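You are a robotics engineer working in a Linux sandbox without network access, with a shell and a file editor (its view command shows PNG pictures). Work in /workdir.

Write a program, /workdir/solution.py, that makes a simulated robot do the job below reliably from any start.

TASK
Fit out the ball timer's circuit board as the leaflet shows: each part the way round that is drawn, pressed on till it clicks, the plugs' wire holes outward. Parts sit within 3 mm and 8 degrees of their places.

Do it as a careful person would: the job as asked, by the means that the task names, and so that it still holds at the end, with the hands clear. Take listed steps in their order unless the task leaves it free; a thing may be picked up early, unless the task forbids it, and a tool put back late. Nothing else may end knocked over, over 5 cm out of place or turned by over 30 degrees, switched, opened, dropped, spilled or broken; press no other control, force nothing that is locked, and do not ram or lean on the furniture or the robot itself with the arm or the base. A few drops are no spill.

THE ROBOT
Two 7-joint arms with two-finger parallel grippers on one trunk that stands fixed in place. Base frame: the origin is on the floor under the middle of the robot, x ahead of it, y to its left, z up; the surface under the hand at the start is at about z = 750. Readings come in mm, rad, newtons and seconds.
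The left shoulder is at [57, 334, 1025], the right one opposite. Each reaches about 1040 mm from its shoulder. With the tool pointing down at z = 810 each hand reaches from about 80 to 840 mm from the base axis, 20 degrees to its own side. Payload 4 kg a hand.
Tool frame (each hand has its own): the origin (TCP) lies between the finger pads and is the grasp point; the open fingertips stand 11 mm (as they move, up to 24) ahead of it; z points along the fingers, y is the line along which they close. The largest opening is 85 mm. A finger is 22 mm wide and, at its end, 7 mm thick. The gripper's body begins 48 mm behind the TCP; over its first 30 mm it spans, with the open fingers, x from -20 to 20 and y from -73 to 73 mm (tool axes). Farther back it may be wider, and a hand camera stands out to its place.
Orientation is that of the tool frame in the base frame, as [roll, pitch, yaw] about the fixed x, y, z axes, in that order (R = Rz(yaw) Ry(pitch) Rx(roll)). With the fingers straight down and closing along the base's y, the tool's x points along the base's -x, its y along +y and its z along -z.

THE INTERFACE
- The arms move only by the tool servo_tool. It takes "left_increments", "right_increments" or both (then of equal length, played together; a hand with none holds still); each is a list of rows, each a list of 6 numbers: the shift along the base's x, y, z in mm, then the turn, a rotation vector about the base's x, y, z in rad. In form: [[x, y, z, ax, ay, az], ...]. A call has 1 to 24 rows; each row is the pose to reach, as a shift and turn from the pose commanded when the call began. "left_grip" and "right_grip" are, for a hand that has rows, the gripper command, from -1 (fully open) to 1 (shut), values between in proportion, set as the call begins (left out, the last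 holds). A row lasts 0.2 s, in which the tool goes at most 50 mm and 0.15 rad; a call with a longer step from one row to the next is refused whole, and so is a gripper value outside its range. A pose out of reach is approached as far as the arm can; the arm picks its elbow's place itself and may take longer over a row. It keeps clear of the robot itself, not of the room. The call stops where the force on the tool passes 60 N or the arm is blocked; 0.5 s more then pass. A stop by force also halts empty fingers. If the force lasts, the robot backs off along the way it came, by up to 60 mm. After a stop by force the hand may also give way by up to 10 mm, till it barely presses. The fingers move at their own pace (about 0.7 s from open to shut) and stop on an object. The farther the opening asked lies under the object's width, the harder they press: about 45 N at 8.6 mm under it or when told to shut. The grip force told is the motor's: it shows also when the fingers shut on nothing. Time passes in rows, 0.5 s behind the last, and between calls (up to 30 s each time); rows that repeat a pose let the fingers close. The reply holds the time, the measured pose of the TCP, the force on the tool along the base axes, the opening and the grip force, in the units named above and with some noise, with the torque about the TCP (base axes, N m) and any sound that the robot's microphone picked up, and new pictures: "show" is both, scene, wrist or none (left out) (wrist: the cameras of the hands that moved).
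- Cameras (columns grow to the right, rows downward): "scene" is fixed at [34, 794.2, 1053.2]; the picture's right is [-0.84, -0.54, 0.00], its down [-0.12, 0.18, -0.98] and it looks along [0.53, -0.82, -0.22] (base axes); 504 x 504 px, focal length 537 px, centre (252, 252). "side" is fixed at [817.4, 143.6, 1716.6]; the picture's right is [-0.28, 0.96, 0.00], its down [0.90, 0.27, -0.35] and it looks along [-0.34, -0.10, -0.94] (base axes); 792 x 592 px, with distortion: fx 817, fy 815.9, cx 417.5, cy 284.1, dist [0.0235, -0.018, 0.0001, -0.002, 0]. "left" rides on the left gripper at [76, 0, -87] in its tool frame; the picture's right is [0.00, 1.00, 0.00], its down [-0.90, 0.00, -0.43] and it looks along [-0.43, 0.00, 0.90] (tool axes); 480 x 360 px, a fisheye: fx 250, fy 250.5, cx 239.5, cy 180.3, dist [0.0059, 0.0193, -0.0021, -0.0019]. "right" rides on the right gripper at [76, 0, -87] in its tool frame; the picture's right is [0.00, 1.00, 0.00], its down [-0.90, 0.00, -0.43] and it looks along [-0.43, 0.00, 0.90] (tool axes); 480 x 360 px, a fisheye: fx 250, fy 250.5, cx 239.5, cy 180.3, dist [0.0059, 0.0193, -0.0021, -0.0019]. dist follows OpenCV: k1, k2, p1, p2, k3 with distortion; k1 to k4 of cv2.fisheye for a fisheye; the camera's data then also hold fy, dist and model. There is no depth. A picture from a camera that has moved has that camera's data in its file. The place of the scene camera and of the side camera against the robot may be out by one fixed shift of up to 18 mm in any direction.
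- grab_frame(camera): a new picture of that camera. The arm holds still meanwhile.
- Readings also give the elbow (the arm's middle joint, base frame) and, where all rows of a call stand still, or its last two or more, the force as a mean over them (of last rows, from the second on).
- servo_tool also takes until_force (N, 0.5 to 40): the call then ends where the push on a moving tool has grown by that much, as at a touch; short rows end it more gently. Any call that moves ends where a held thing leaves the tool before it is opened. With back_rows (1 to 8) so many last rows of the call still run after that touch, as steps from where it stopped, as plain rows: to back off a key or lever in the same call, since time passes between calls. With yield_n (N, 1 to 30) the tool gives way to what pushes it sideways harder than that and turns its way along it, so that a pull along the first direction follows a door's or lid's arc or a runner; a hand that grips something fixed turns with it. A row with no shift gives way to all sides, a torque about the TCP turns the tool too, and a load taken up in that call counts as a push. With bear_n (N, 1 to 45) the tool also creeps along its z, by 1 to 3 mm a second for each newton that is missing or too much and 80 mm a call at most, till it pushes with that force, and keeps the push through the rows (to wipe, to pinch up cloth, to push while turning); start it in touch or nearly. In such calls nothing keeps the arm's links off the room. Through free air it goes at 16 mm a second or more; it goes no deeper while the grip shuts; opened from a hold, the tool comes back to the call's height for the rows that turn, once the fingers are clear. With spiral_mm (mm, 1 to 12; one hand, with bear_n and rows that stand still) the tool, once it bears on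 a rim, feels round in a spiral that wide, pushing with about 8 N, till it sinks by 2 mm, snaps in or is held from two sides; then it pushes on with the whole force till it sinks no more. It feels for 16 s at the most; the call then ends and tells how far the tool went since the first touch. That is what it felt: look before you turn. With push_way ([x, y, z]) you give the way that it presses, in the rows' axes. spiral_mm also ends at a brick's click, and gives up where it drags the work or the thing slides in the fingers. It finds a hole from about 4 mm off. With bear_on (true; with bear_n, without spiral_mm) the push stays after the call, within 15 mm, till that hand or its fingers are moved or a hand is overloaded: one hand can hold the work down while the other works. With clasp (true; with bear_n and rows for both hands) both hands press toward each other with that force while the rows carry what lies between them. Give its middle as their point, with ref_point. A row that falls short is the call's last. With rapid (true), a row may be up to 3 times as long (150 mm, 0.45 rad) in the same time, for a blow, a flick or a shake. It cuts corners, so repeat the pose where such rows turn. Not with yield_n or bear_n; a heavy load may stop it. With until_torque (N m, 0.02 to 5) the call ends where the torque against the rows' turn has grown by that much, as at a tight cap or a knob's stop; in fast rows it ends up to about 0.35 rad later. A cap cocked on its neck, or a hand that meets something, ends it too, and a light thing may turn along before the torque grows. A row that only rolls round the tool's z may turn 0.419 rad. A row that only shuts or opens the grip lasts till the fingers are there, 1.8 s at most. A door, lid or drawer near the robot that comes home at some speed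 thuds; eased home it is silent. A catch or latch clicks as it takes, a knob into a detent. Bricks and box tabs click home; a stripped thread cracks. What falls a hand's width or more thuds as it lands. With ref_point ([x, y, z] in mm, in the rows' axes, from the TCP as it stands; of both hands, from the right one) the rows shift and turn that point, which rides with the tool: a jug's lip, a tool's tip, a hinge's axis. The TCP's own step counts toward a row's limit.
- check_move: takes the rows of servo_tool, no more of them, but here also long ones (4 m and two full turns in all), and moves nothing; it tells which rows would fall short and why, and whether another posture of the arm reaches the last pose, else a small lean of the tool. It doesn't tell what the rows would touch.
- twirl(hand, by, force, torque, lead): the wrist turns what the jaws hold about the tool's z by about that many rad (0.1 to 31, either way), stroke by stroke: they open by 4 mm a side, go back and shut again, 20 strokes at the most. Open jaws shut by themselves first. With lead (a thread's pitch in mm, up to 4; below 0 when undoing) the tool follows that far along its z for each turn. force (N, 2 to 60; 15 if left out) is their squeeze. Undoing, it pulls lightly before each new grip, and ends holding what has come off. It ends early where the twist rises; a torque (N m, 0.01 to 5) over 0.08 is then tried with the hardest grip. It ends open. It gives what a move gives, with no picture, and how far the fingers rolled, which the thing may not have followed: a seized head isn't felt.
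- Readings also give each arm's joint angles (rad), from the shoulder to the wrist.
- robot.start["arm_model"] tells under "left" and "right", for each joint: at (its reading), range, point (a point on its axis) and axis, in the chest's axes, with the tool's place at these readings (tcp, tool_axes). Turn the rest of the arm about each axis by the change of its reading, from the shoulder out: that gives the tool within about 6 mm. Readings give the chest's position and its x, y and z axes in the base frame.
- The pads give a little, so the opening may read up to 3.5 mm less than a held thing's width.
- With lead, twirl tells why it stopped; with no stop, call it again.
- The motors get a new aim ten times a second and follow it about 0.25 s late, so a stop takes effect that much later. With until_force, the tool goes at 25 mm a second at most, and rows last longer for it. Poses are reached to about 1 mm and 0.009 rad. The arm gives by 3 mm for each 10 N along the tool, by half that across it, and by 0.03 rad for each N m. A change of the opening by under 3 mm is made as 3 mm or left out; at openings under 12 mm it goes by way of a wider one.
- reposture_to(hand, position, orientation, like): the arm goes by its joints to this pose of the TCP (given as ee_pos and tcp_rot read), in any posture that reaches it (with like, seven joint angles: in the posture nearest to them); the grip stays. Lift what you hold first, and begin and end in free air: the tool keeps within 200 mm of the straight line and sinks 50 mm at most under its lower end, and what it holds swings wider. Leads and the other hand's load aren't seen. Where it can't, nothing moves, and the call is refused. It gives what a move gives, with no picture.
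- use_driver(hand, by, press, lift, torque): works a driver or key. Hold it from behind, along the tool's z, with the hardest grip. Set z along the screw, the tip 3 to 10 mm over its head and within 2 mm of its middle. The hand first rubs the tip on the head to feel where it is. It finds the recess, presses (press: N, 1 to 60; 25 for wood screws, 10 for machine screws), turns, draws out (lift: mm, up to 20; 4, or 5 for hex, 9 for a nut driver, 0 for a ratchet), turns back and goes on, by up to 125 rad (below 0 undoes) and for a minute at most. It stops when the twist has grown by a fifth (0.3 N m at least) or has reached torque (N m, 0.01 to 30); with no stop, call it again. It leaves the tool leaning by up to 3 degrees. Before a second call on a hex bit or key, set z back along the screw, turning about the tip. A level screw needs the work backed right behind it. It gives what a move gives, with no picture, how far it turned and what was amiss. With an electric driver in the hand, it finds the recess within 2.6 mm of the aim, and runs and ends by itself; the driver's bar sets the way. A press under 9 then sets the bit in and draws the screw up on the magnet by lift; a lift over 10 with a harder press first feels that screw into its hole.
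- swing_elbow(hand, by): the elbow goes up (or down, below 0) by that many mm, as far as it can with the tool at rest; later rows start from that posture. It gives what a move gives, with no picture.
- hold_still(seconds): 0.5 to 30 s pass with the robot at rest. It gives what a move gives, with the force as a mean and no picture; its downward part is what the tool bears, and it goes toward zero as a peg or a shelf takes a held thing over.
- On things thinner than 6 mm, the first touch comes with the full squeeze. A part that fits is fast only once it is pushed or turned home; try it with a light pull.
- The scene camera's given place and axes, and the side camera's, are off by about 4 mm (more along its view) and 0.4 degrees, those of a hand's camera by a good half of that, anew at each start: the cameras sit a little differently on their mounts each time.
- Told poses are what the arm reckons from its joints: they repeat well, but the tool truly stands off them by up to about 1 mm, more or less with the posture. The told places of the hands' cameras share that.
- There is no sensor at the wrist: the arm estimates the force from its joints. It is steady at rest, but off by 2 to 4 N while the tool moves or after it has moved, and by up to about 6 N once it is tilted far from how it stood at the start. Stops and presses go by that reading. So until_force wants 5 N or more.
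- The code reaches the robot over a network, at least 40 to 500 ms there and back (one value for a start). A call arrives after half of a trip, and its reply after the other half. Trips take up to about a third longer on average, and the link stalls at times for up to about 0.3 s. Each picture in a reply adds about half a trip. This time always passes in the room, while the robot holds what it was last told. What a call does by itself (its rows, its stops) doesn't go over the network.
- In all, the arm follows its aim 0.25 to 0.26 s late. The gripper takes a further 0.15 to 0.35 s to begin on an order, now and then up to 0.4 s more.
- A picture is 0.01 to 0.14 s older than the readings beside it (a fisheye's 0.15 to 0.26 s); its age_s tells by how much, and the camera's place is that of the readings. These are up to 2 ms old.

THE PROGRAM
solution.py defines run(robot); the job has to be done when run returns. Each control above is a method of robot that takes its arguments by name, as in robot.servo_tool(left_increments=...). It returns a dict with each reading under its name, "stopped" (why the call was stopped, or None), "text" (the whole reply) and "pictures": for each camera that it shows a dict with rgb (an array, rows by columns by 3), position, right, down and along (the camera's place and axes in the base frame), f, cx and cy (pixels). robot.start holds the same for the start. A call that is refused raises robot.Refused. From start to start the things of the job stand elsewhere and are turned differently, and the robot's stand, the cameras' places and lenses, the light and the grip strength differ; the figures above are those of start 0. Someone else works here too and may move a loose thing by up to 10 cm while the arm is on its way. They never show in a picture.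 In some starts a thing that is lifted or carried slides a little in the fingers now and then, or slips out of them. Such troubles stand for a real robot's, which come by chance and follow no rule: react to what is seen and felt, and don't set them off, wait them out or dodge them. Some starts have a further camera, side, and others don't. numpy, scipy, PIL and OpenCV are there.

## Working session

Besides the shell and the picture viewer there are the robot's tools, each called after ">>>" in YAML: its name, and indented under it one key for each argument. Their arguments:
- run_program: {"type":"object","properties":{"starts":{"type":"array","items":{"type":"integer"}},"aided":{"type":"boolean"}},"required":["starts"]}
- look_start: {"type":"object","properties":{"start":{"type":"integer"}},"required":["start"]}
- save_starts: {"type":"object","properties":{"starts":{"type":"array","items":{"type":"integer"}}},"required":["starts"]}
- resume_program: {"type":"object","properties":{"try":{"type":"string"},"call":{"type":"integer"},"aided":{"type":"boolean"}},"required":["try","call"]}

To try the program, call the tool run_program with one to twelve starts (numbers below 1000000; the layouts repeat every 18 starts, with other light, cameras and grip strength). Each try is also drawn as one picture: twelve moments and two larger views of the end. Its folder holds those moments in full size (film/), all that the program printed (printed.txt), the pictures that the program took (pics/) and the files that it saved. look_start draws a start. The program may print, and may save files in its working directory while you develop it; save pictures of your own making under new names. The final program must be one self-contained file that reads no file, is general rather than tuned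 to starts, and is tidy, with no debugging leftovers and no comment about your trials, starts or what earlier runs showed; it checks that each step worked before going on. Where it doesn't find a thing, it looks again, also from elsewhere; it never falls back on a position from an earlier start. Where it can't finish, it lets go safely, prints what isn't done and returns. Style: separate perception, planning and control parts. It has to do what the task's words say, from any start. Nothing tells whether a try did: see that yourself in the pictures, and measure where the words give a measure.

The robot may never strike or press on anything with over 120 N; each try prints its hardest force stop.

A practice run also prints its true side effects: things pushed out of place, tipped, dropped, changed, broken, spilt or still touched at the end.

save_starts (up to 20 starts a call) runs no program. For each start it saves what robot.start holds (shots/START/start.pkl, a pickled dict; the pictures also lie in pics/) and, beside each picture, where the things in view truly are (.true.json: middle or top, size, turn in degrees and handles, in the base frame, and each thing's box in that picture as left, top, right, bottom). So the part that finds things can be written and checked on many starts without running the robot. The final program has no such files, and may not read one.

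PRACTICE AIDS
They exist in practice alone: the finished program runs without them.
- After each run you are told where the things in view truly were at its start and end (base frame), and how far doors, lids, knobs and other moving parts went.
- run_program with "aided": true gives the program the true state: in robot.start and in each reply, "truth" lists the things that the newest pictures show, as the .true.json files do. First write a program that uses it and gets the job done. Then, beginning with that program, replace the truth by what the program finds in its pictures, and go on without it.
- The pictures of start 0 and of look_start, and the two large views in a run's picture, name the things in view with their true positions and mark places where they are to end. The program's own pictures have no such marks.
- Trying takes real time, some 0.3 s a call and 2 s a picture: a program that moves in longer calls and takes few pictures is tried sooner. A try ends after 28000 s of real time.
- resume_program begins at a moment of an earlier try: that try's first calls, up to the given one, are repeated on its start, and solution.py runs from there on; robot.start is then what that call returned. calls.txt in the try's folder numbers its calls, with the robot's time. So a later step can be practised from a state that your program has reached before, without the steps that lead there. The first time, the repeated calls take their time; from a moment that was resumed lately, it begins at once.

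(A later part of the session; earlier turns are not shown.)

View /tmp/side0.png

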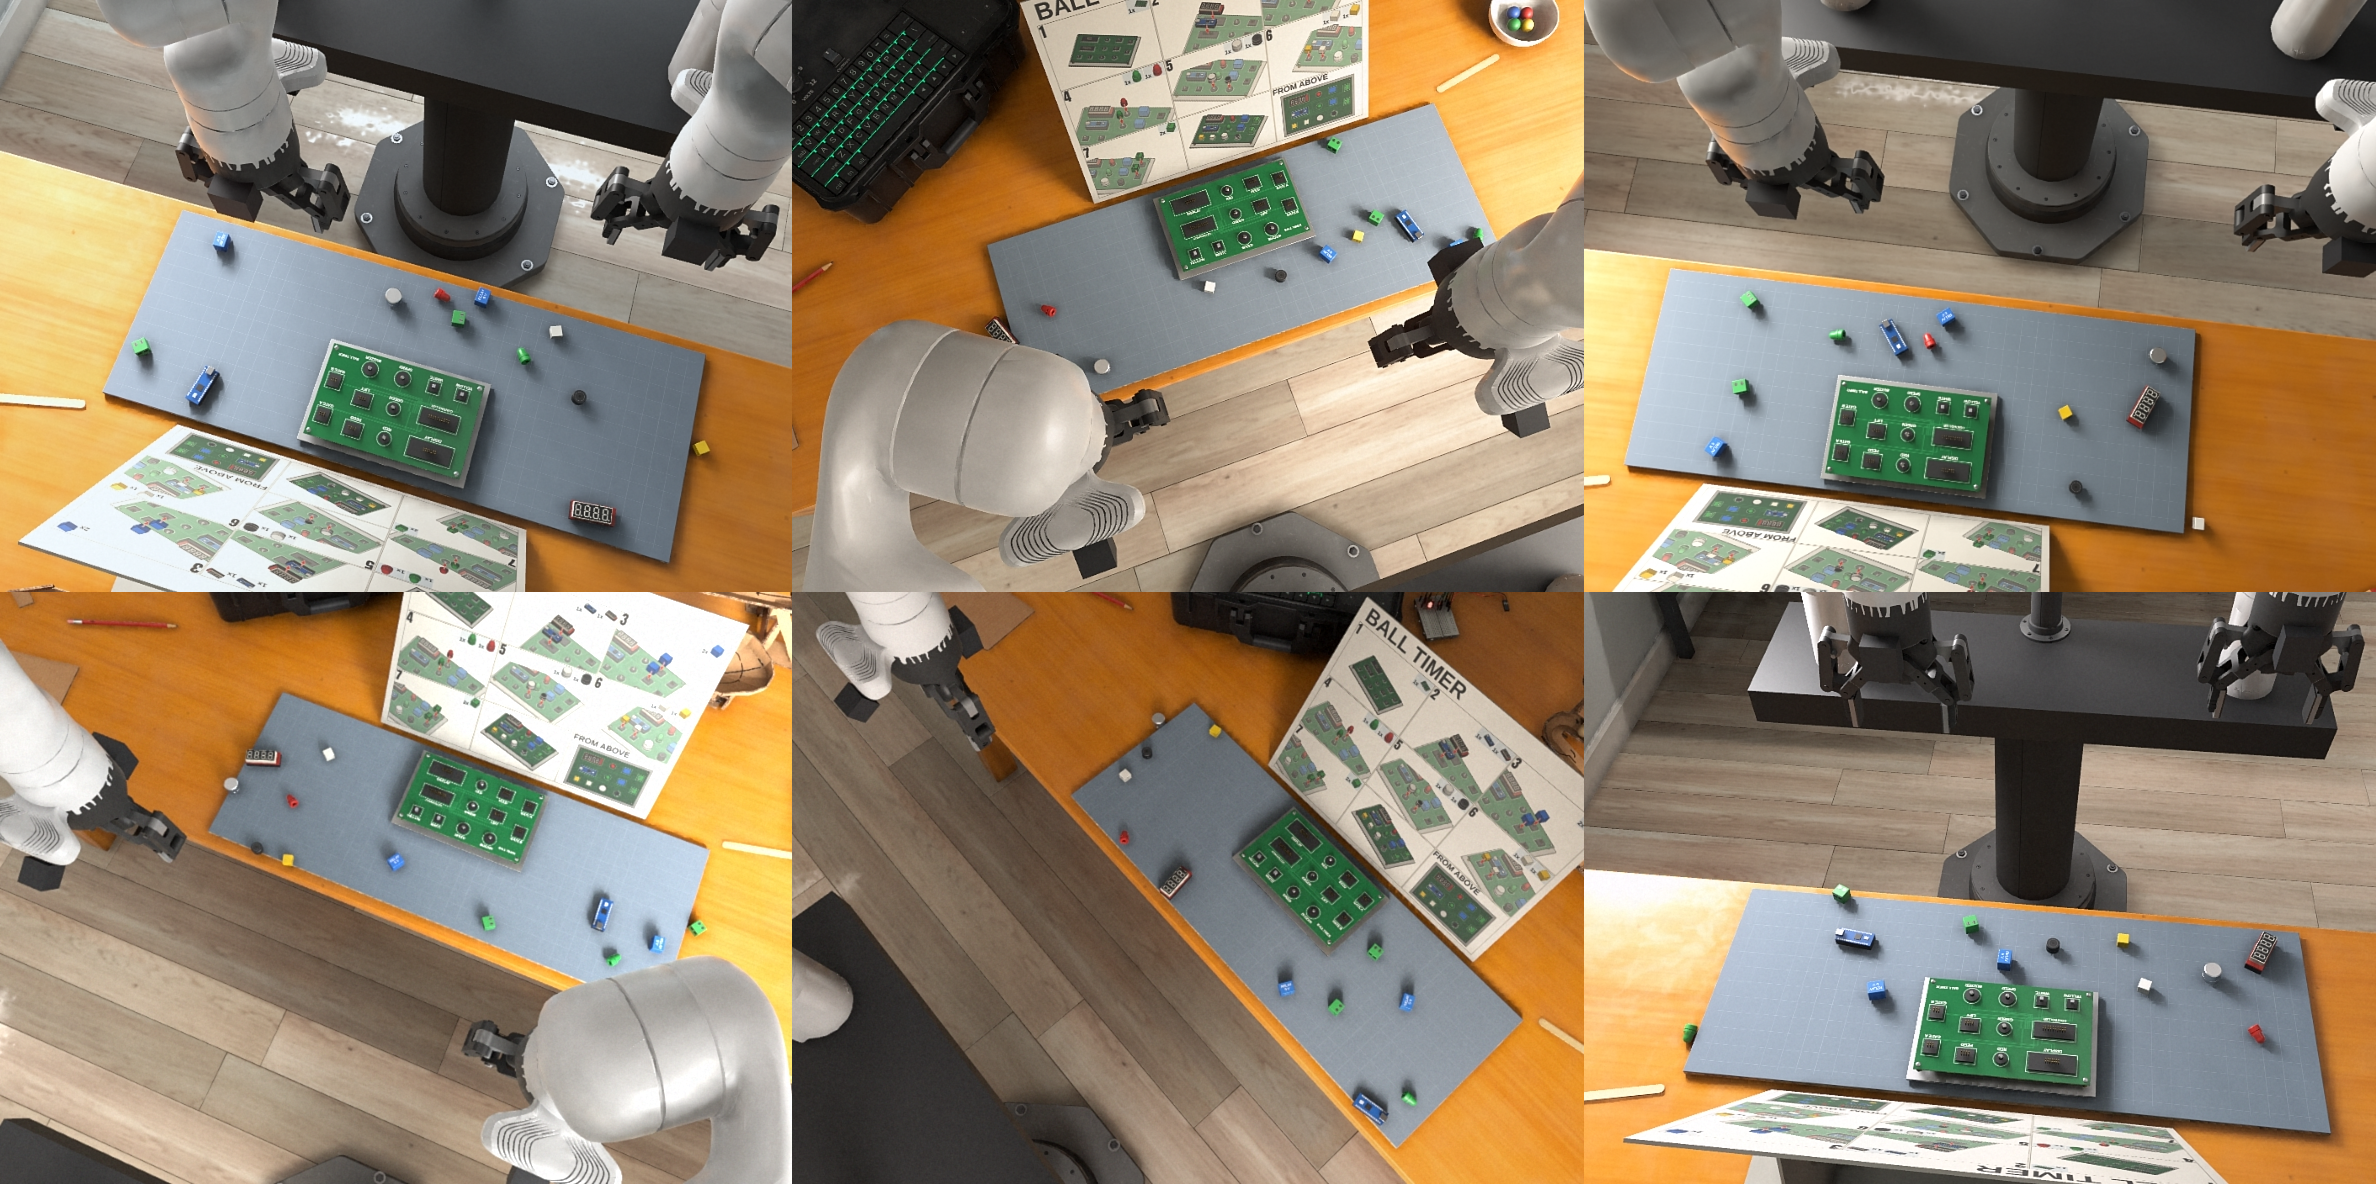

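View /tmp/side1.png

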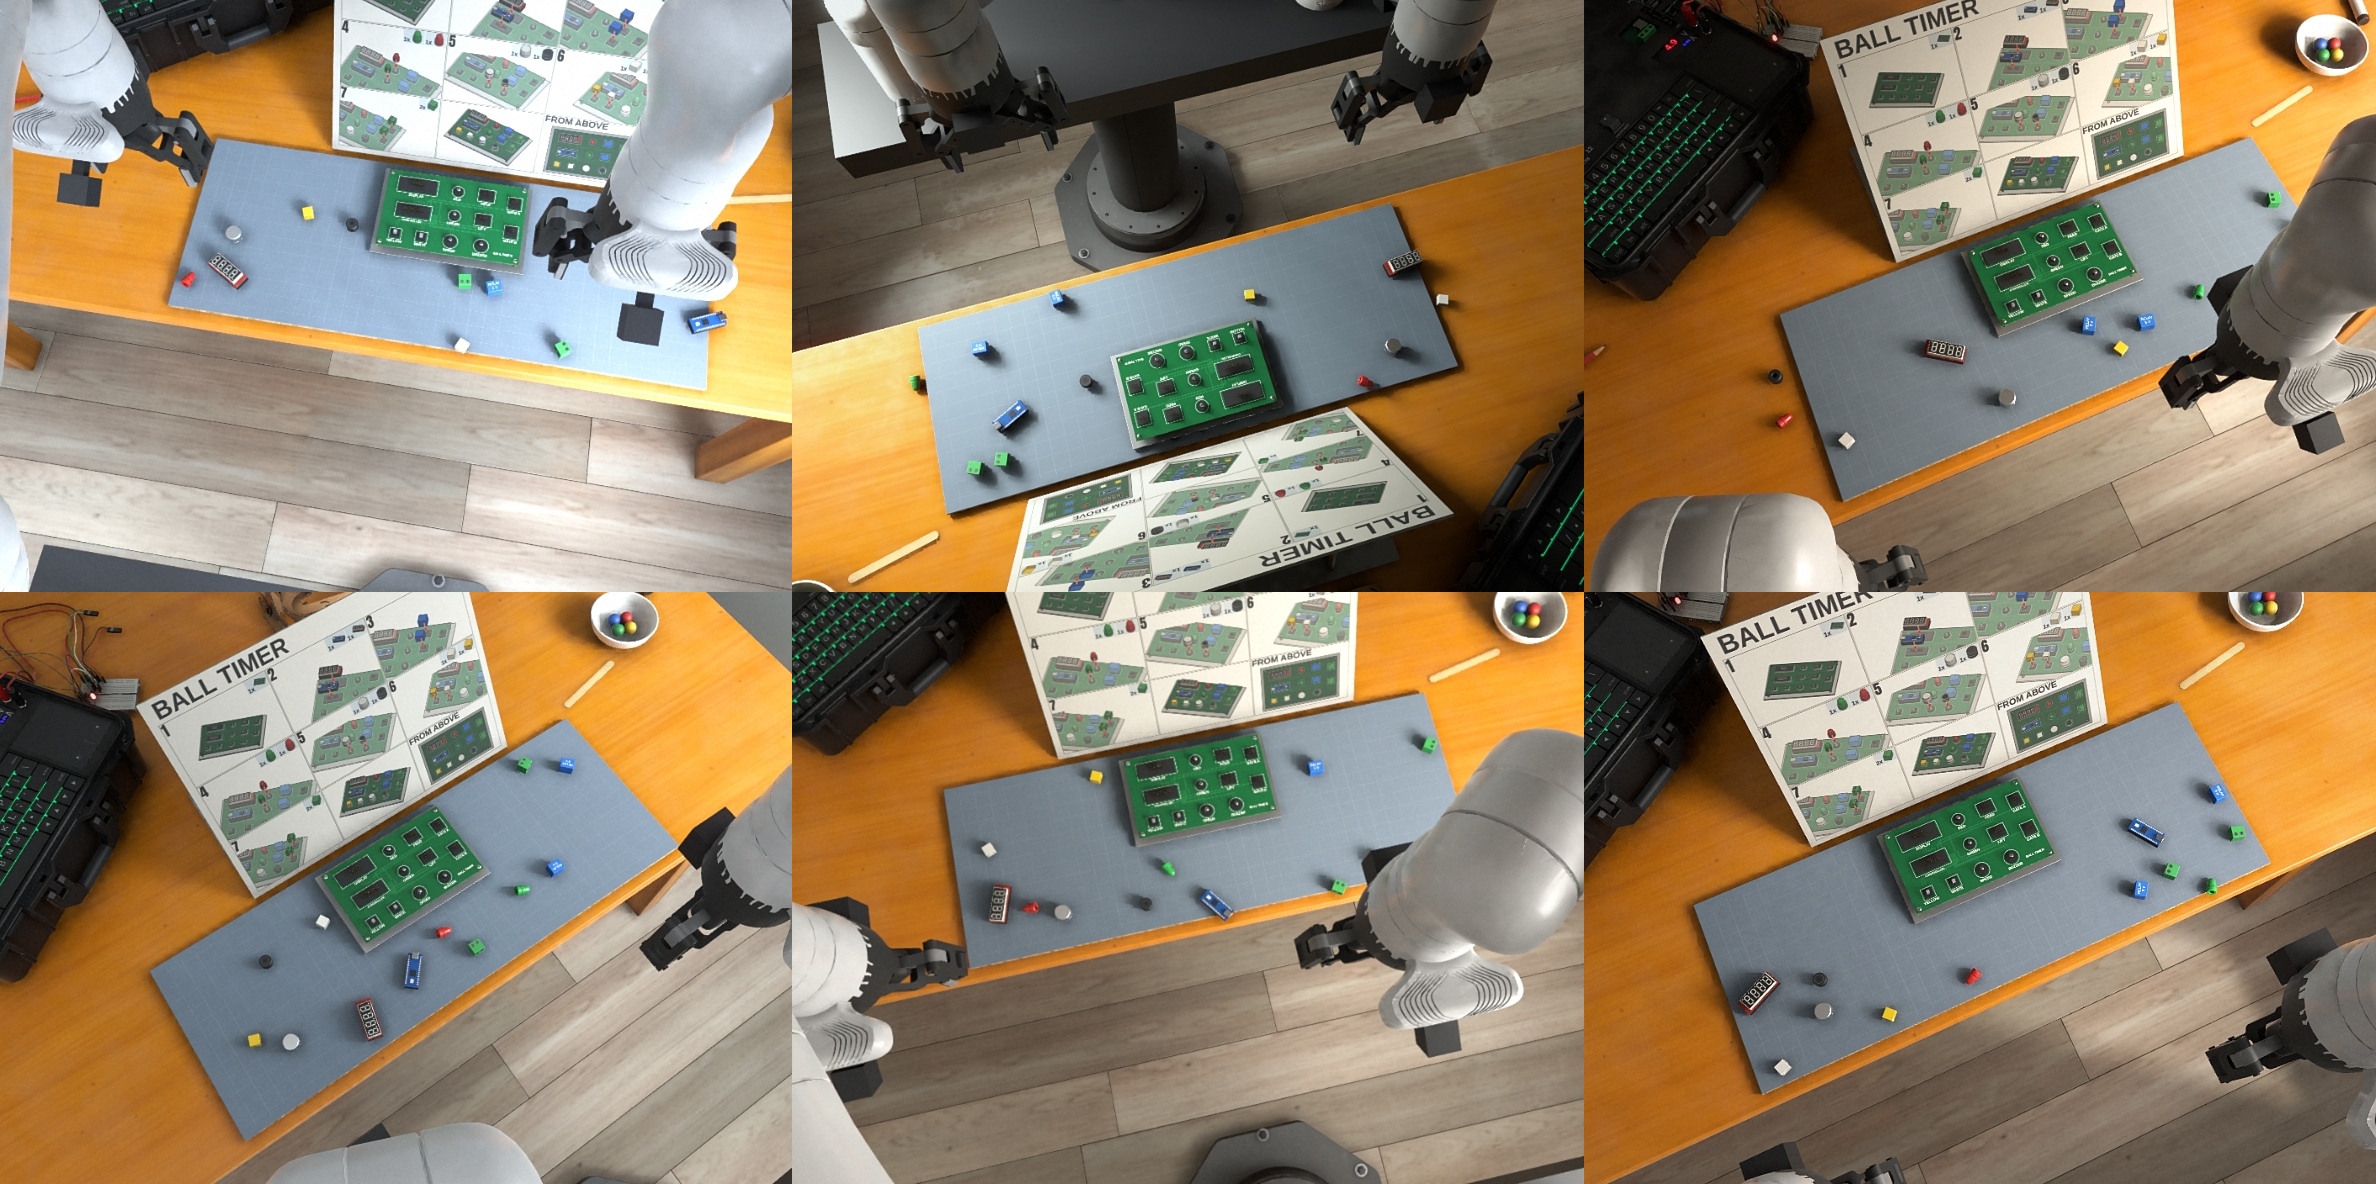

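```bash
mkdir -p /workdir/dev && cd /workdir && cat > dev/xlib.py <<'EOF'
import numpy as np, cv2, pickle, os, time
from scipy.spatial.transform import Rotation as Rot
DOWN=np.diag([-1.,1,-1])
def Rz(a): return Rot.from_euler('z',a,degrees=True).as_matrix()
def Ry(a): return Rot.from_euler('y',a,degrees=True).as_matrix()
def Rx(a): return Rot.from_euler('x',a,degrees=True).as_matrix()
CAMP=np.array([76.,0,-87]); CAMA=np.array([-0.4305,0,0.9026])
class X:
    def __init__(s,robot):
        s.r=robot; s.last=robot.start; s.cmd={}; s.shots=[]
        for h in ('left','right'): s.cmd[h]=s.pose(h)
    def pose(s,h):
        return np.array(s.last[h+'_ee_pos'],float),Rot.from_euler('xyz',s.last[h+'_tcp_rot']).as_matrix()
    def go(s,h,p,R,step=45,astep=.14,hold=1,**kw):
        p=np.array(p,float)
        while True:
            p0,R0=s.cmd[h]; d=p-p0; w=Rot.from_matrix(R@R0.T).as_rotvec()
            n=max(1,int(np.ceil(max(np.linalg.norm(d)/step,np.linalg.norm(w)/astep))))
            m=min(n,24-hold)
            rows=[[*(d*k/n),*(w*k/n)] for k in range(1,m+1)]
            if m==n: rows+=[rows[-1]]*hold
            k=dict(kw)
            if 'grip' in k: k[h+'_grip']=k.pop('grip')
            s.last=s.r.servo_tool(**{h+'_increments':[[float(v) for v in r] for r in rows]},**k)
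            s.cmd[h]=(p0+d*m/n,Rot.from_rotvec(w*m/n).as_matrix()@R0)
            if s.last['stopped']:
                print('STOP',s.last['stopped']); s.cmd[h]=s.pose(h); return s.last
            if m==n: return s.last
    def shot(s,h,tag=''):
        r=s.r.grab_frame(camera=h)
        pic=dict(r['pictures'][h]); pic['tag']=tag; pic['hand']=h; pic['truth']=r.get('truth')
        pic['read']={k:v for k,v in s.last.items() if k not in('pictures','truth')}
        s.shots.append(pic); return pic
    def look(s,h,target,dist,R,tag=''):
        c=np.array(target)-R@CAMA*dist
        s.go(h,c-R@CAMP,R); p,_=s.pose(h)
        print(tag,'err',np.round(p-s.cmd[h][0],1),s.last['t'])
        return s.shot(h,tag)
    def save(s,name='shots.pkl'): pickle.dump(s.shots,open(name,'wb'))
EOF
cat > dev/e1.py <<'EOF'
def run(robot):
    print(os.getcwd(), os.path.exists('/workdir/dev'))
    x=X(robot); h='right'
    R=Ry(-30)@DOWN
    for z,xx in ((965,855),(885,808),(805,760)):
        for y in (-110,30,170):
            x.look(h,[xx,y,z],185,R,f'leaf {y} {z}')
    print(x.last['text'])
    r=robot.grab_frame(camera='right'); print(r.keys()); print(r['text'])
    x.go(h,[620,60,930],DOWN)
    for y in (120,60,0):
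        x.look(h,[640,y,780],190,DOWN,f'board {y}')
    for y in (120,60,0):
        x.look(h,[640,y,780],160,Ry(25)@DOWN,f'boardtop {y}')
    x.save()
EOF
cat dev/xlib.py dev/e1.py > solution.py
```

```text
(no output)
```

>>> run_program:
  starts: [0]
  aided: true

```text
start 0: the program ran to its end; ended at 30 s after 32 calls; force stops 0; side effects: none; picture: runs/002_start0/film.png
truly, at the start (base frame, mm): display module middle [688.0, 306.0, 765.0], turned 96.0 degrees; controller module middle [674.0, -167.0, 764.0], turned -12.0 degrees; relay middle [475.0, 122.0, 765.0], turned 175.0 degrees; relay middle [496.0, -212.0, 765.0], turned 3.0 degrees; red lamp middle [486.0, 75.0, 763.0], turned 31.0 degrees; green lamp middle [532.0, 187.0, 763.0], turned -94.0 degrees; buzzer middle [563.0, 263.0, 763.0], turned 162.0 degrees; speed knob middle [506.0, 17.0, 765.0], turned -92.0 degrees; yellow button cap middle [579.0, 413.0, 755.0], turned 38.0 degrees; white button cap middle [492.0, 219.0, 762.0], turned -159.0 degrees; terminal plug middle [510.0, 101.0, 764.0], turned -83.0 degrees; terminal plug middle [652.0, -254.0, 764.0], turned 42.0 degrees; grey work board middle [590.0, 60.0, 753.0], turned -90.0 degrees; timer circuit board middle [640.0, 60.0, 770.0], turned -90.0 degrees; ball timer leaflet middle [822.0, 30.0, 883.0], turned -90.0 degrees; craft stick middle [745.0, -350.0, 751.0], turned -78.0 degrees
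truly, at the end (base frame, mm): display module middle [688.0, 306.0, 765.0], turned 96.0 degrees; controller module middle [674.0, -167.0, 764.0], turned -12.0 degrees; relay middle [475.0, 122.0, 765.0], turned 175.0 degrees; relay middle [496.0, -212.0, 765.0], turned 3.0 degrees; red lamp middle [486.0, 75.0, 763.0], turned 31.0 degrees; green lamp middle [532.0, 187.0, 763.0], turned -94.0 degrees; buzzer middle [563.0, 263.0, 763.0], turned 162.0 degrees; speed knob middle [506.0, 17.0, 765.0], turned -92.0 degrees; yellow button cap middle [579.0, 413.0, 755.0], turned 38.0 degrees; white button cap middle [492.0, 219.0, 762.0], turned -159.0 degrees; terminal plug middle [510.0, 101.0, 764.0], turned -83.0 degrees; terminal plug middle [652.0, -254.0, 764.0], turned 42.0 degrees; craft stick middle [745.0, -350.0, 751.0], turned -78.0 degrees; timer circuit board middle [640.0, 60.0, 770.0], turned -90.0 degrees; ball timer leaflet middle [822.0, 30.0, 883.0], turned -90.0 degrees; grey work board middle [590.0, 60.0, 753.0], turned -90.0 degrees
/workdir/runs/002_start0 True
leaf -110 965 err [ 0.6 -0.3  0.7] 2.2
leaf 30 965 err [ -1.9 -23.8  -0.6] 4.2
leaf 170 965 err [  -2.5 -158.8   -1.4] 5.4
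leaf -110 885 err [  -2.6 -159.    -0.7] 8.6
leaf 30 885 err [  -2.6 -158.7   -0.9] 10.6
leaf 170 885 err [  -2.4 -159.    -0.7] 12.3
leaf -110 805 err [  -2.8 -159.3   -0.5] 14.7
leaf 30 805 err [  -2.5 -158.2   -1.5] 16.4
leaf 170 805 err [  -2.4 -158.6   -1.5] 18.2
t: 18.2
left_ee_pos: [470.3, 272.8, 1020.9]
left_tcp_rot: [3.142, 0.0, -3.141]
left_wrist_force: [-1.6, 1.0, -1.5]
left_ft_torque: [-0.14, -0.2, -0.02]
left_finger_gap: 85.2
left_grip_force: 0.0
left_joint angles: [-0.632, 0.548, -1.225, 1.587, 0.524, 1.379, 2.494]
left_elbow: [227.0, 463.8, 1387.0]
right_ee_pos: [714.5, 11.4, 870.9]
right_tcp_rot: [3.136, 0.532, 3.14]
right_wrist_force: [-0.3, 2.4, -0.2]
right_ft_torque: [-0.43, -0.2, -0.09]
right_finger_gap: 85.2
right_grip_force: 0.1
right_joint angles: [0.524, 0.901, -0.155, 1.178, 0.651, 0.71, 2.122]
right_elbow: [347.9, -169.9, 1287.1]
right joints allow a turn about the tool's z of: [6.283, -1.047]
chest position: [-0.1, -0.1, 1024.6]
chest axes: [[1.0, 0.0001, 0.0], [-0.0001, 1.0, 0.0], [0.0, 0.0, 1.0]]
dict_keys(['stopped', 'text', 'taken', 'truth', 'pictures'])
taken
board 120 err [  -3.3 -158.5   -1.6] 21.2
board 60 err [  -2.3 -159.2   -0.7] 22.6
board 0 err [  -2.7 -158.8   -0.9] 24.1
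boardtop 120 err [ -14.9 -197.5   10.4] 26.3
boardtop 60 err [ -15.2 -198.1   10.8] 28.0
boardtop 0 err [ -15.4 -197.8   10. ] 29.4
```

```bash
cd /workdir; ls runs/002_start0 runs/002_start0/pics | head -50; cat runs/002_start0/calls.txt | cut -c1-250 | head -12; cat > dev/sheet.py <<'EOF'
import pickle,sys,cv2,numpy as np
def sheet(ims,out,cols=3,scale=1.0,labels=None):
    ims=[cv2.resize(i,None,fx=scale,fy=scale,interpolation=cv2.INTER_CUBIC) for i in ims]
    h=max(i.shape[0] for i in ims); w=max(i.shape[1] for i in ims); rows=(len(ims)+cols-1)//cols
    W=np.zeros((rows*h,cols*w,3),np.uint8)
    for k,i in enumerate(ims):
        i=np.ascontiguousarray(i)
        if labels: cv2.putText(i,str(labels[k]),(4,14),cv2.FONT_HERSHEY_SIMPLEX,.5,(255,0,255),1,cv2.LINE_AA)
        W[k//cols*h:k//cols*h+i.shape[0],k%cols*w:k%cols*w+i.shape[1]]=i
    cv2.imwrite(out,W[...,::-1])
if __name__=='__main__':
    S=pickle.load(open(sys.argv[1],'rb')); idx=eval(sys.argv[2]); cols=int(sys.argv[3]); sc=float(sys.argv[4])
    flip=len(sys.argv)>5
    sheet([S[i]['rgb'][::-1,::-1] if flip else S[i]['rgb'] for i in idx],'/tmp/s.png',cols,sc,[f"{i} {S[i].get('tag','')}" for i in idx])
EOF
python3 dev/sheet.py runs/002_start0/shots.pkl "[0,1,3,4,7,8]" 3 1.3 f
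```

```text
runs/002_start0:
calls.txt
film
film.png
pics
printed.txt
shots.pkl
solution.py

runs/002_start0/pics:
000_left.json
000_left.png
000_right.json
000_right.png
000_scene.json
000_scene.png
000_side.json
000_side.png
002_right.json
002_right.png
004_right.json
004_right.png
007_right.json
007_right.png
009_right.json
009_right.png
012_right.json
012_right.png
014_right.json
014_right.png
016_right.json
016_right.png
019_right.json
019_right.png
021_right.json
021_right.png
022_right.json
022_right.png
025_right.json
025_right.png
028_right.json
028_right.png
030_right.json
030_right.png
032_right.json
032_right.png
035_right.json
035_right.png
037_right.json
037_right.png
1 2.2 s servo_tool
2 2.3 s grab_frame
3 4.2 s servo_tool
4 4.3 s grab_frame
5 5.4 s servo_tool
6 5.5 s grab_frame
7 8.6 s servo_tool
8 8.7 s grab_frame
9 10.6 s servo_tool
10 10.7 s grab_frame
11 12.3 s servo_tool
12 12.4 s grab_frame
```

View /tmp/s.png

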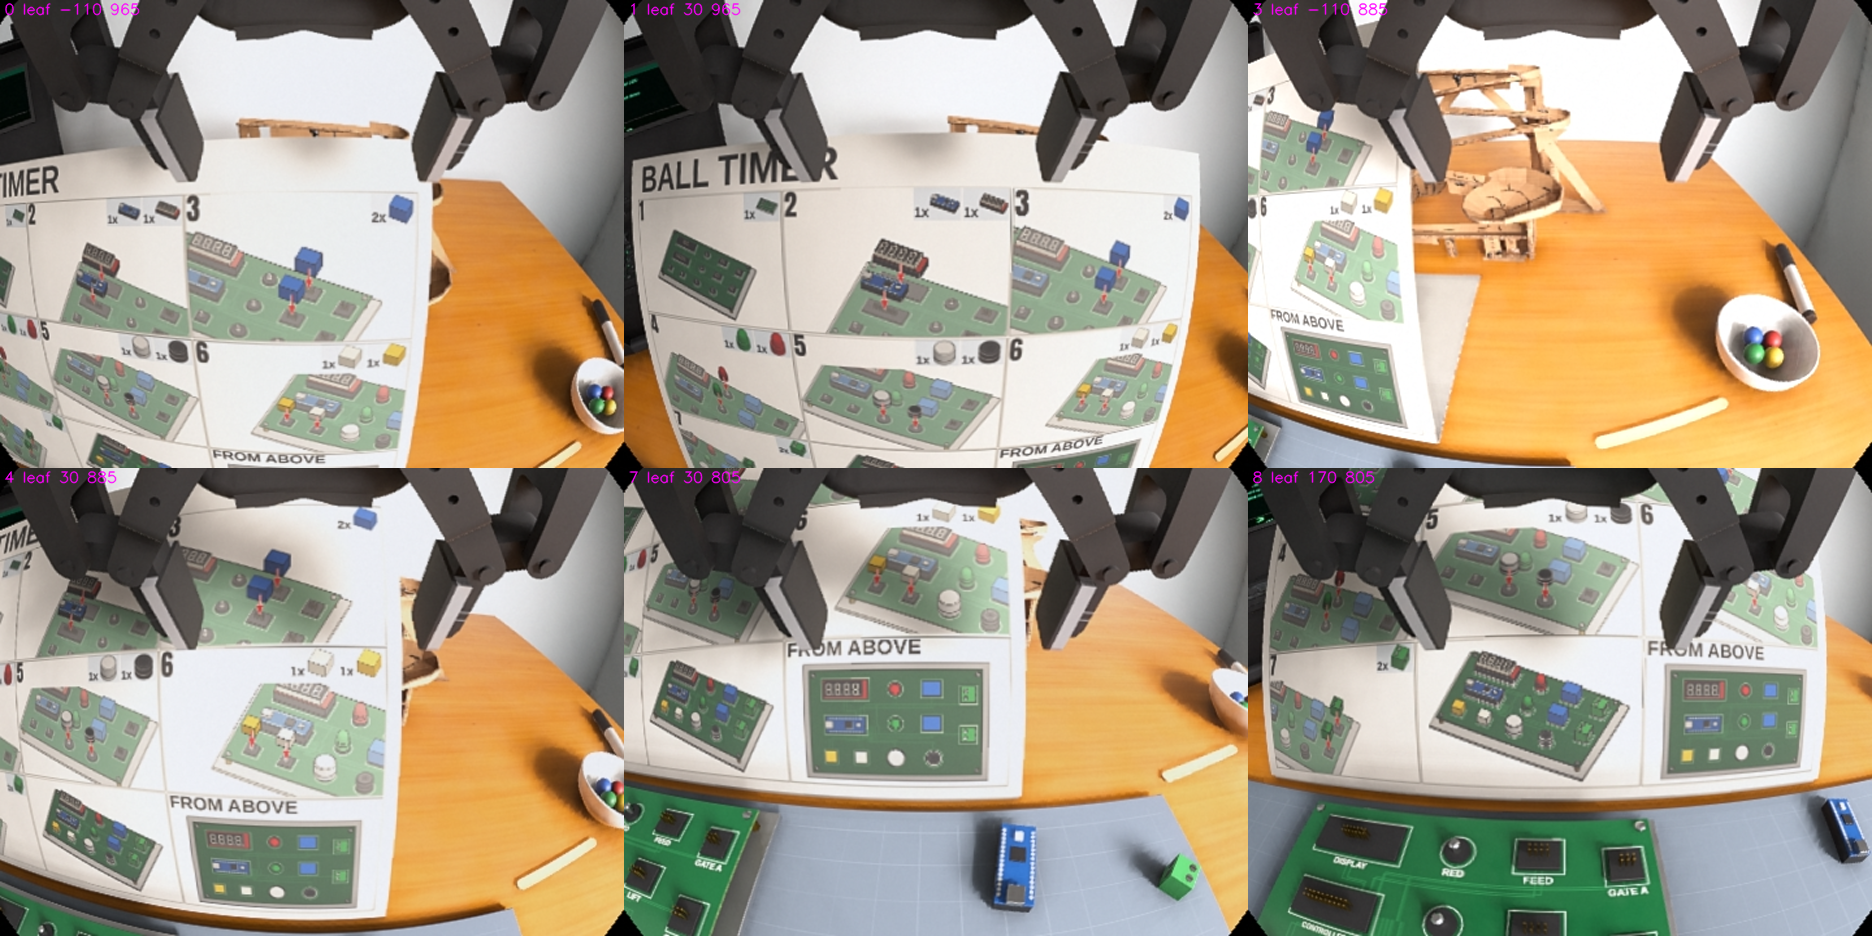

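```bash
cd /workdir && cat > dev/xlib.py <<'EOF'
import numpy as np, cv2, pickle, os, time
from scipy.spatial.transform import Rotation as Rot
np.set_printoptions(suppress=True,precision=2,linewidth=160)
DOWN=np.diag([-1.,1,-1])
def Rz(a): return Rot.from_euler('z',a,degrees=True).as_matrix()
def Ry(a): return Rot.from_euler('y',a,degrees=True).as_matrix()
def Rx(a): return Rot.from_euler('x',a,degrees=True).as_matrix()
CAMP=np.array([76.,0,-87]); CAMA=np.array([-0.4305,0,0.9026])
class X:
    def __init__(s,robot):
        s.r=robot; s.last=robot.start; s.shots=[]
    def pose(s,h):
        return np.array(s.last[h+'_ee_pos'],float),Rot.from_euler('xyz',s.last[h+'_tcp_rot']).as_matrix()
    def rows(s,h,rows,**kw):
        if 'grip' in kw: kw[h+'_grip']=kw.pop('grip')
        s.last=s.r.servo_tool(**{h+'_increments':[[float(v) for v in r] for r in rows]},**kw)
        if s.last['stopped']: print('STOP',s.last['stopped'])
        return s.last
    def go(s,h,p,R,step=45,astep=.14,hold=1,fine=False,**kw):
        p=np.array(p,float)
        for it in range(4):
            p0,R0=s.pose(h); d=p-p0; w=Rot.from_matrix(R@R0.T).as_rotvec()
            n=max(1,int(np.ceil(max(np.linalg.norm(d)/step,np.linalg.norm(w)/astep))))
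            m=min(n,24-hold)
            rows=[[*(d*k/n),*(w*k/n)] for k in range(1,m+1)]
            if m==n: rows+=[rows[-1]]*hold
            s.rows(h,rows,**dict(kw))
            if s.last['stopped']: return s.last
            if m==n:
                if fine: fine=False; continue
                return s.last
    def shot(s,h,tag=''):
        r=s.r.grab_frame(camera=h)
        pic=dict(r['pictures'][h]); pic['tag']=tag; pic['hand']=h; pic['truth']=r.get('truth')
        pic['read']={k:v for k,v in s.last.items() if k not in('pictures','truth')}
        s.shots.append(pic); return pic
    def look(s,h,target,dist,R,tag='',axis=CAMA):
        c=np.array(target)-R@axis*dist
        s.go(h,c-R@CAMP,R); p,Rm=s.pose(h)
        print(tag,'err',np.round(p-(c-R@CAMP),1),np.degrees(Rot.from_matrix(Rm@R.T).as_rotvec()),s.last['t'])
        return s.shot(h,tag)
    def save(s,name='shots.pkl'): pickle.dump(s.shots,open(name,'wb'))
    def truth(s,name,near=None):
        T=[t for t in s.r.start['truth'] if t['name']==name] if not isinstance(s.r.start['truth'],dict) else [t for t in s.r.start['truth']['things'] if t['name']==name]
        if near is not None: T.sort(key=lambda t:np.linalg.norm(np.array(t['centre'][:2])-near[:2]))
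        return T[0]
EOF
cat > dev/e2.py <<'EOF'
def run(robot):
    t0=time.time()
    x=X(robot); h='right'
    x.go('left',[350,560,1050],DOWN)
    R=Ry(-35)@DOWN
    A=np.array([-0.25,0,0.968])
    x.go(h,[600,-100,950],R)
    for y in (-110,30,170):
        x.look(h,[762,y,800],140,R,f'leaf {y}',A)
    for y in (170,30,-110):
        x.look(h,[808,y,880],145,R,f'leaf {y}',A)
    x.look(h,[855,30,955],150,R,f'leaf top',A)
    x.go(h,[620,60,900],DOWN)
    A=np.array([-0.2,0,0.98])
    for y in (115,60,5):
        for xx in (615,660):
            x.look(h,[xx,y,775],135,DOWN,f'board {y}',A)
    for y in (5,60,115):
        x.look(h,[630,y,775],170,Ry(-30)@DOWN,f'boardlow {y}')
    x.go(h,[600,60,900],DOWN)
    x.look(h,[640,60,775],220,Rz(60)@DOWN,f'board yaw60')
    x.look(h,[640,60,775],220,Rz(-25)@DOWN,f'board yaw-25')
    print(x.last['text'])
    x.save(); print(time.time()-t0)
EOF
cat dev/xlib.py dev/e2.py > solution.py
```

```text
(no output)
```

>>> run_program:
  starts: [0]
  aided: true

```text
start 0: the program ran to its end; ended at 43 s after 40 calls; force stops 0; side effects: none; picture: runs/003_start0/film.png
truly, at the start (base frame, mm): display module middle [688.0, 306.0, 765.0], turned 96.0 degrees; controller module middle [674.0, -167.0, 764.0], turned -12.0 degrees; relay middle [475.0, 122.0, 765.0], turned 175.0 degrees; relay middle [496.0, -212.0, 765.0], turned 3.0 degrees; red lamp middle [486.0, 75.0, 763.0], turned 31.0 degrees; green lamp middle [532.0, 187.0, 763.0], turned -94.0 degrees; buzzer middle [563.0, 263.0, 763.0], turned 162.0 degrees; speed knob middle [506.0, 17.0, 765.0], turned -92.0 degrees; yellow button cap middle [579.0, 413.0, 755.0], turned 38.0 degrees; white button cap middle [492.0, 219.0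, 762.0], turned -159.0 degrees; terminal plug middle [510.0, 101.0, 764.0], turned -83.0 degrees; terminal plug middle [652.0, -254.0, 764.0], turned 42.0 degrees; grey work board middle [590.0, 60.0, 753.0], turned -90.0 degrees; timer circuit board middle [640.0, 60.0, 770.0], turned -90.0 degrees; ball timer leaflet middle [822.0, 30.0, 883.0], turned -90.0 degrees; craft stick middle [745.0, -350.0, 751.0], turned -78.0 degrees
truly, at the end (base frame, mm): display module middle [688.0, 306.0, 765.0], turned 96.0 degrees; controller module middle [674.0, -167.0, 764.0], turned -12.0 degrees; relay middle [475.0, 122.0, 765.0], turned 175.0 degrees; relay middle [496.0, -212.0, 765.0], turned 3.0 degrees; red lamp middle [486.0, 75.0, 763.0], turned 31.0 degrees; green lamp middle [532.0, 187.0, 763.0], turned -94.0 degrees; buzzer middle [563.0, 263.0, 763.0], turned 162.0 degrees; speed knob middle [506.0, 17.0, 765.0], turned -92.0 degrees; yellow button cap middle [579.0, 413.0, 755.0], turned 38.0 degrees; white button cap middle [492.0, 219.0, 762.0], turned -159.0 degrees; terminal plug middle [510.0, 101.0, 764.0], turned -83.0 degrees; terminal plug middle [652.0, -254.0, 764.0], turned 42.0 degrees; timer circuit board middle [640.0, 60.0, 770.0], turned -90.0 degrees; grey work board middle [590.0, 60.0, 753.0], turned -90.0 degrees; ball timer leaflet middle [822.0, 30.0, 883.0], turned -90.0 degrees; wooden ball middle [974.0, 157.0, 778.0], turned -90.0 degrees
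leaf -110 err [ 0.1  0.1 -0.7] [-0.02 -0.12  0.02] 6.0
leaf 30 err [-0.5  0.7  0.6] [-0.07 -0.18 -0.03] 7.9
leaf 170 err [ 0.2 -0.5 -0.3] [ 0.22 -0.01  0.24] 9.9
leaf 170 err [-38.6  -1.6 -74.7] [ 0.31 -0.18  0.25] 11.3
leaf 30 err [ 0.6 -0.6  0.9] [ 0.07 -0.12  0.08] 13.6
leaf -110 err [-0.7 -0.1  0.3] [ 0.07 -0.12  0.08] 15.4
leaf top err [ -8.1 -23.  -13.9] [ 0.03 -0.01 -0.07] 17.9
board 115 err [-16.7 -20.4  25.9] [ 0.21 -0.17 -0.21] 21.7
board 115 err [-59.7 -19.7  25. ] [ 0.38 -0.4  -0.09] 22.7
board 60 err [ 0.  -0.6 -0.5] [-0.09 -0.11  0.32] 24.1
board 60 err [-33.4   0.   -0.3] [ 0.02 -0.29  0.32] 25.4
board 5 err [ 0.4 -0.6  0.8] [ 0.32  0.11 -0.32] 27.3
board 5 err [-1.6 -0.4 -1.3] [-0.03 -0.17  0.09] 29.1
boardlow 5 err [1.4 0.5 1. ] [-0.08  0.32 -0.31] 32.1
boardlow 60 err [-0.3  0.  -0.7] [ 0.08 -0.08  0.14] 33.4
boardlow 115 err [-0.2 -0.3  0.1] [-0.08  0.03 -0.01] 34.8
board yaw60 err [-5.2  1.9  1.5] [-0.12 -0.17 -9.43] 40.3
board yaw-25 err [ 0.1 -0.1  0.3] [-0.09 -0.4  -0.01] 43.3
t: 43.3
left_ee_pos: [349.7, 560.1, 1050.1]
left_tcp_rot: [-3.14, 0.002, -3.141]
left_wrist_force: [-1.0, 0.4, -0.3]
left_ft_torque: [0.03, -0.23, 0.01]
left_finger_gap: 85.2
left_grip_force: 0.0
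left_joint angles: [-1.578, 0.803, -1.794, 1.646, 0.782, 1.677, 2.939]
left_elbow: [45.0, 628.1, 1320.9]
right_ee_pos: [623.1, 67.8, 886.9]
right_tcp_rot: [3.14, 0.007, 2.705]
right_wrist_force: [-1.0, -0.1, 0.2]
right_ft_torque: [-0.13, -0.36, 0.15]
right_finger_gap: 85.2
right_grip_force: 0.1
right_joint angles: [0.417, 1.391, -1.799, 0.518, 1.688, 1.836, 1.766]
right_elbow: [443.0, -175.0, 1106.0]
right joints allow a turn about the tool's z of: [4.712, -1.222]
chest position: [-0.1, -0.1, 1024.6]
chest axes: [[1.0, 0.0, 0.0], [0.0, 1.0, 0.0], [0.0, 0.0, 1.0]]
40.00642800331116
```

```bash
cd /workdir; python3 dev/sheet.py runs/003_start0/shots.pkl "[0,1,2,4]" 2 2 f; cp /tmp/s.png /tmp/s1.png; python3 dev/sheet.py runs/003_start0/shots.pkl "[9,11,14,17]" 2 2 f
```

```text
(no output)
```

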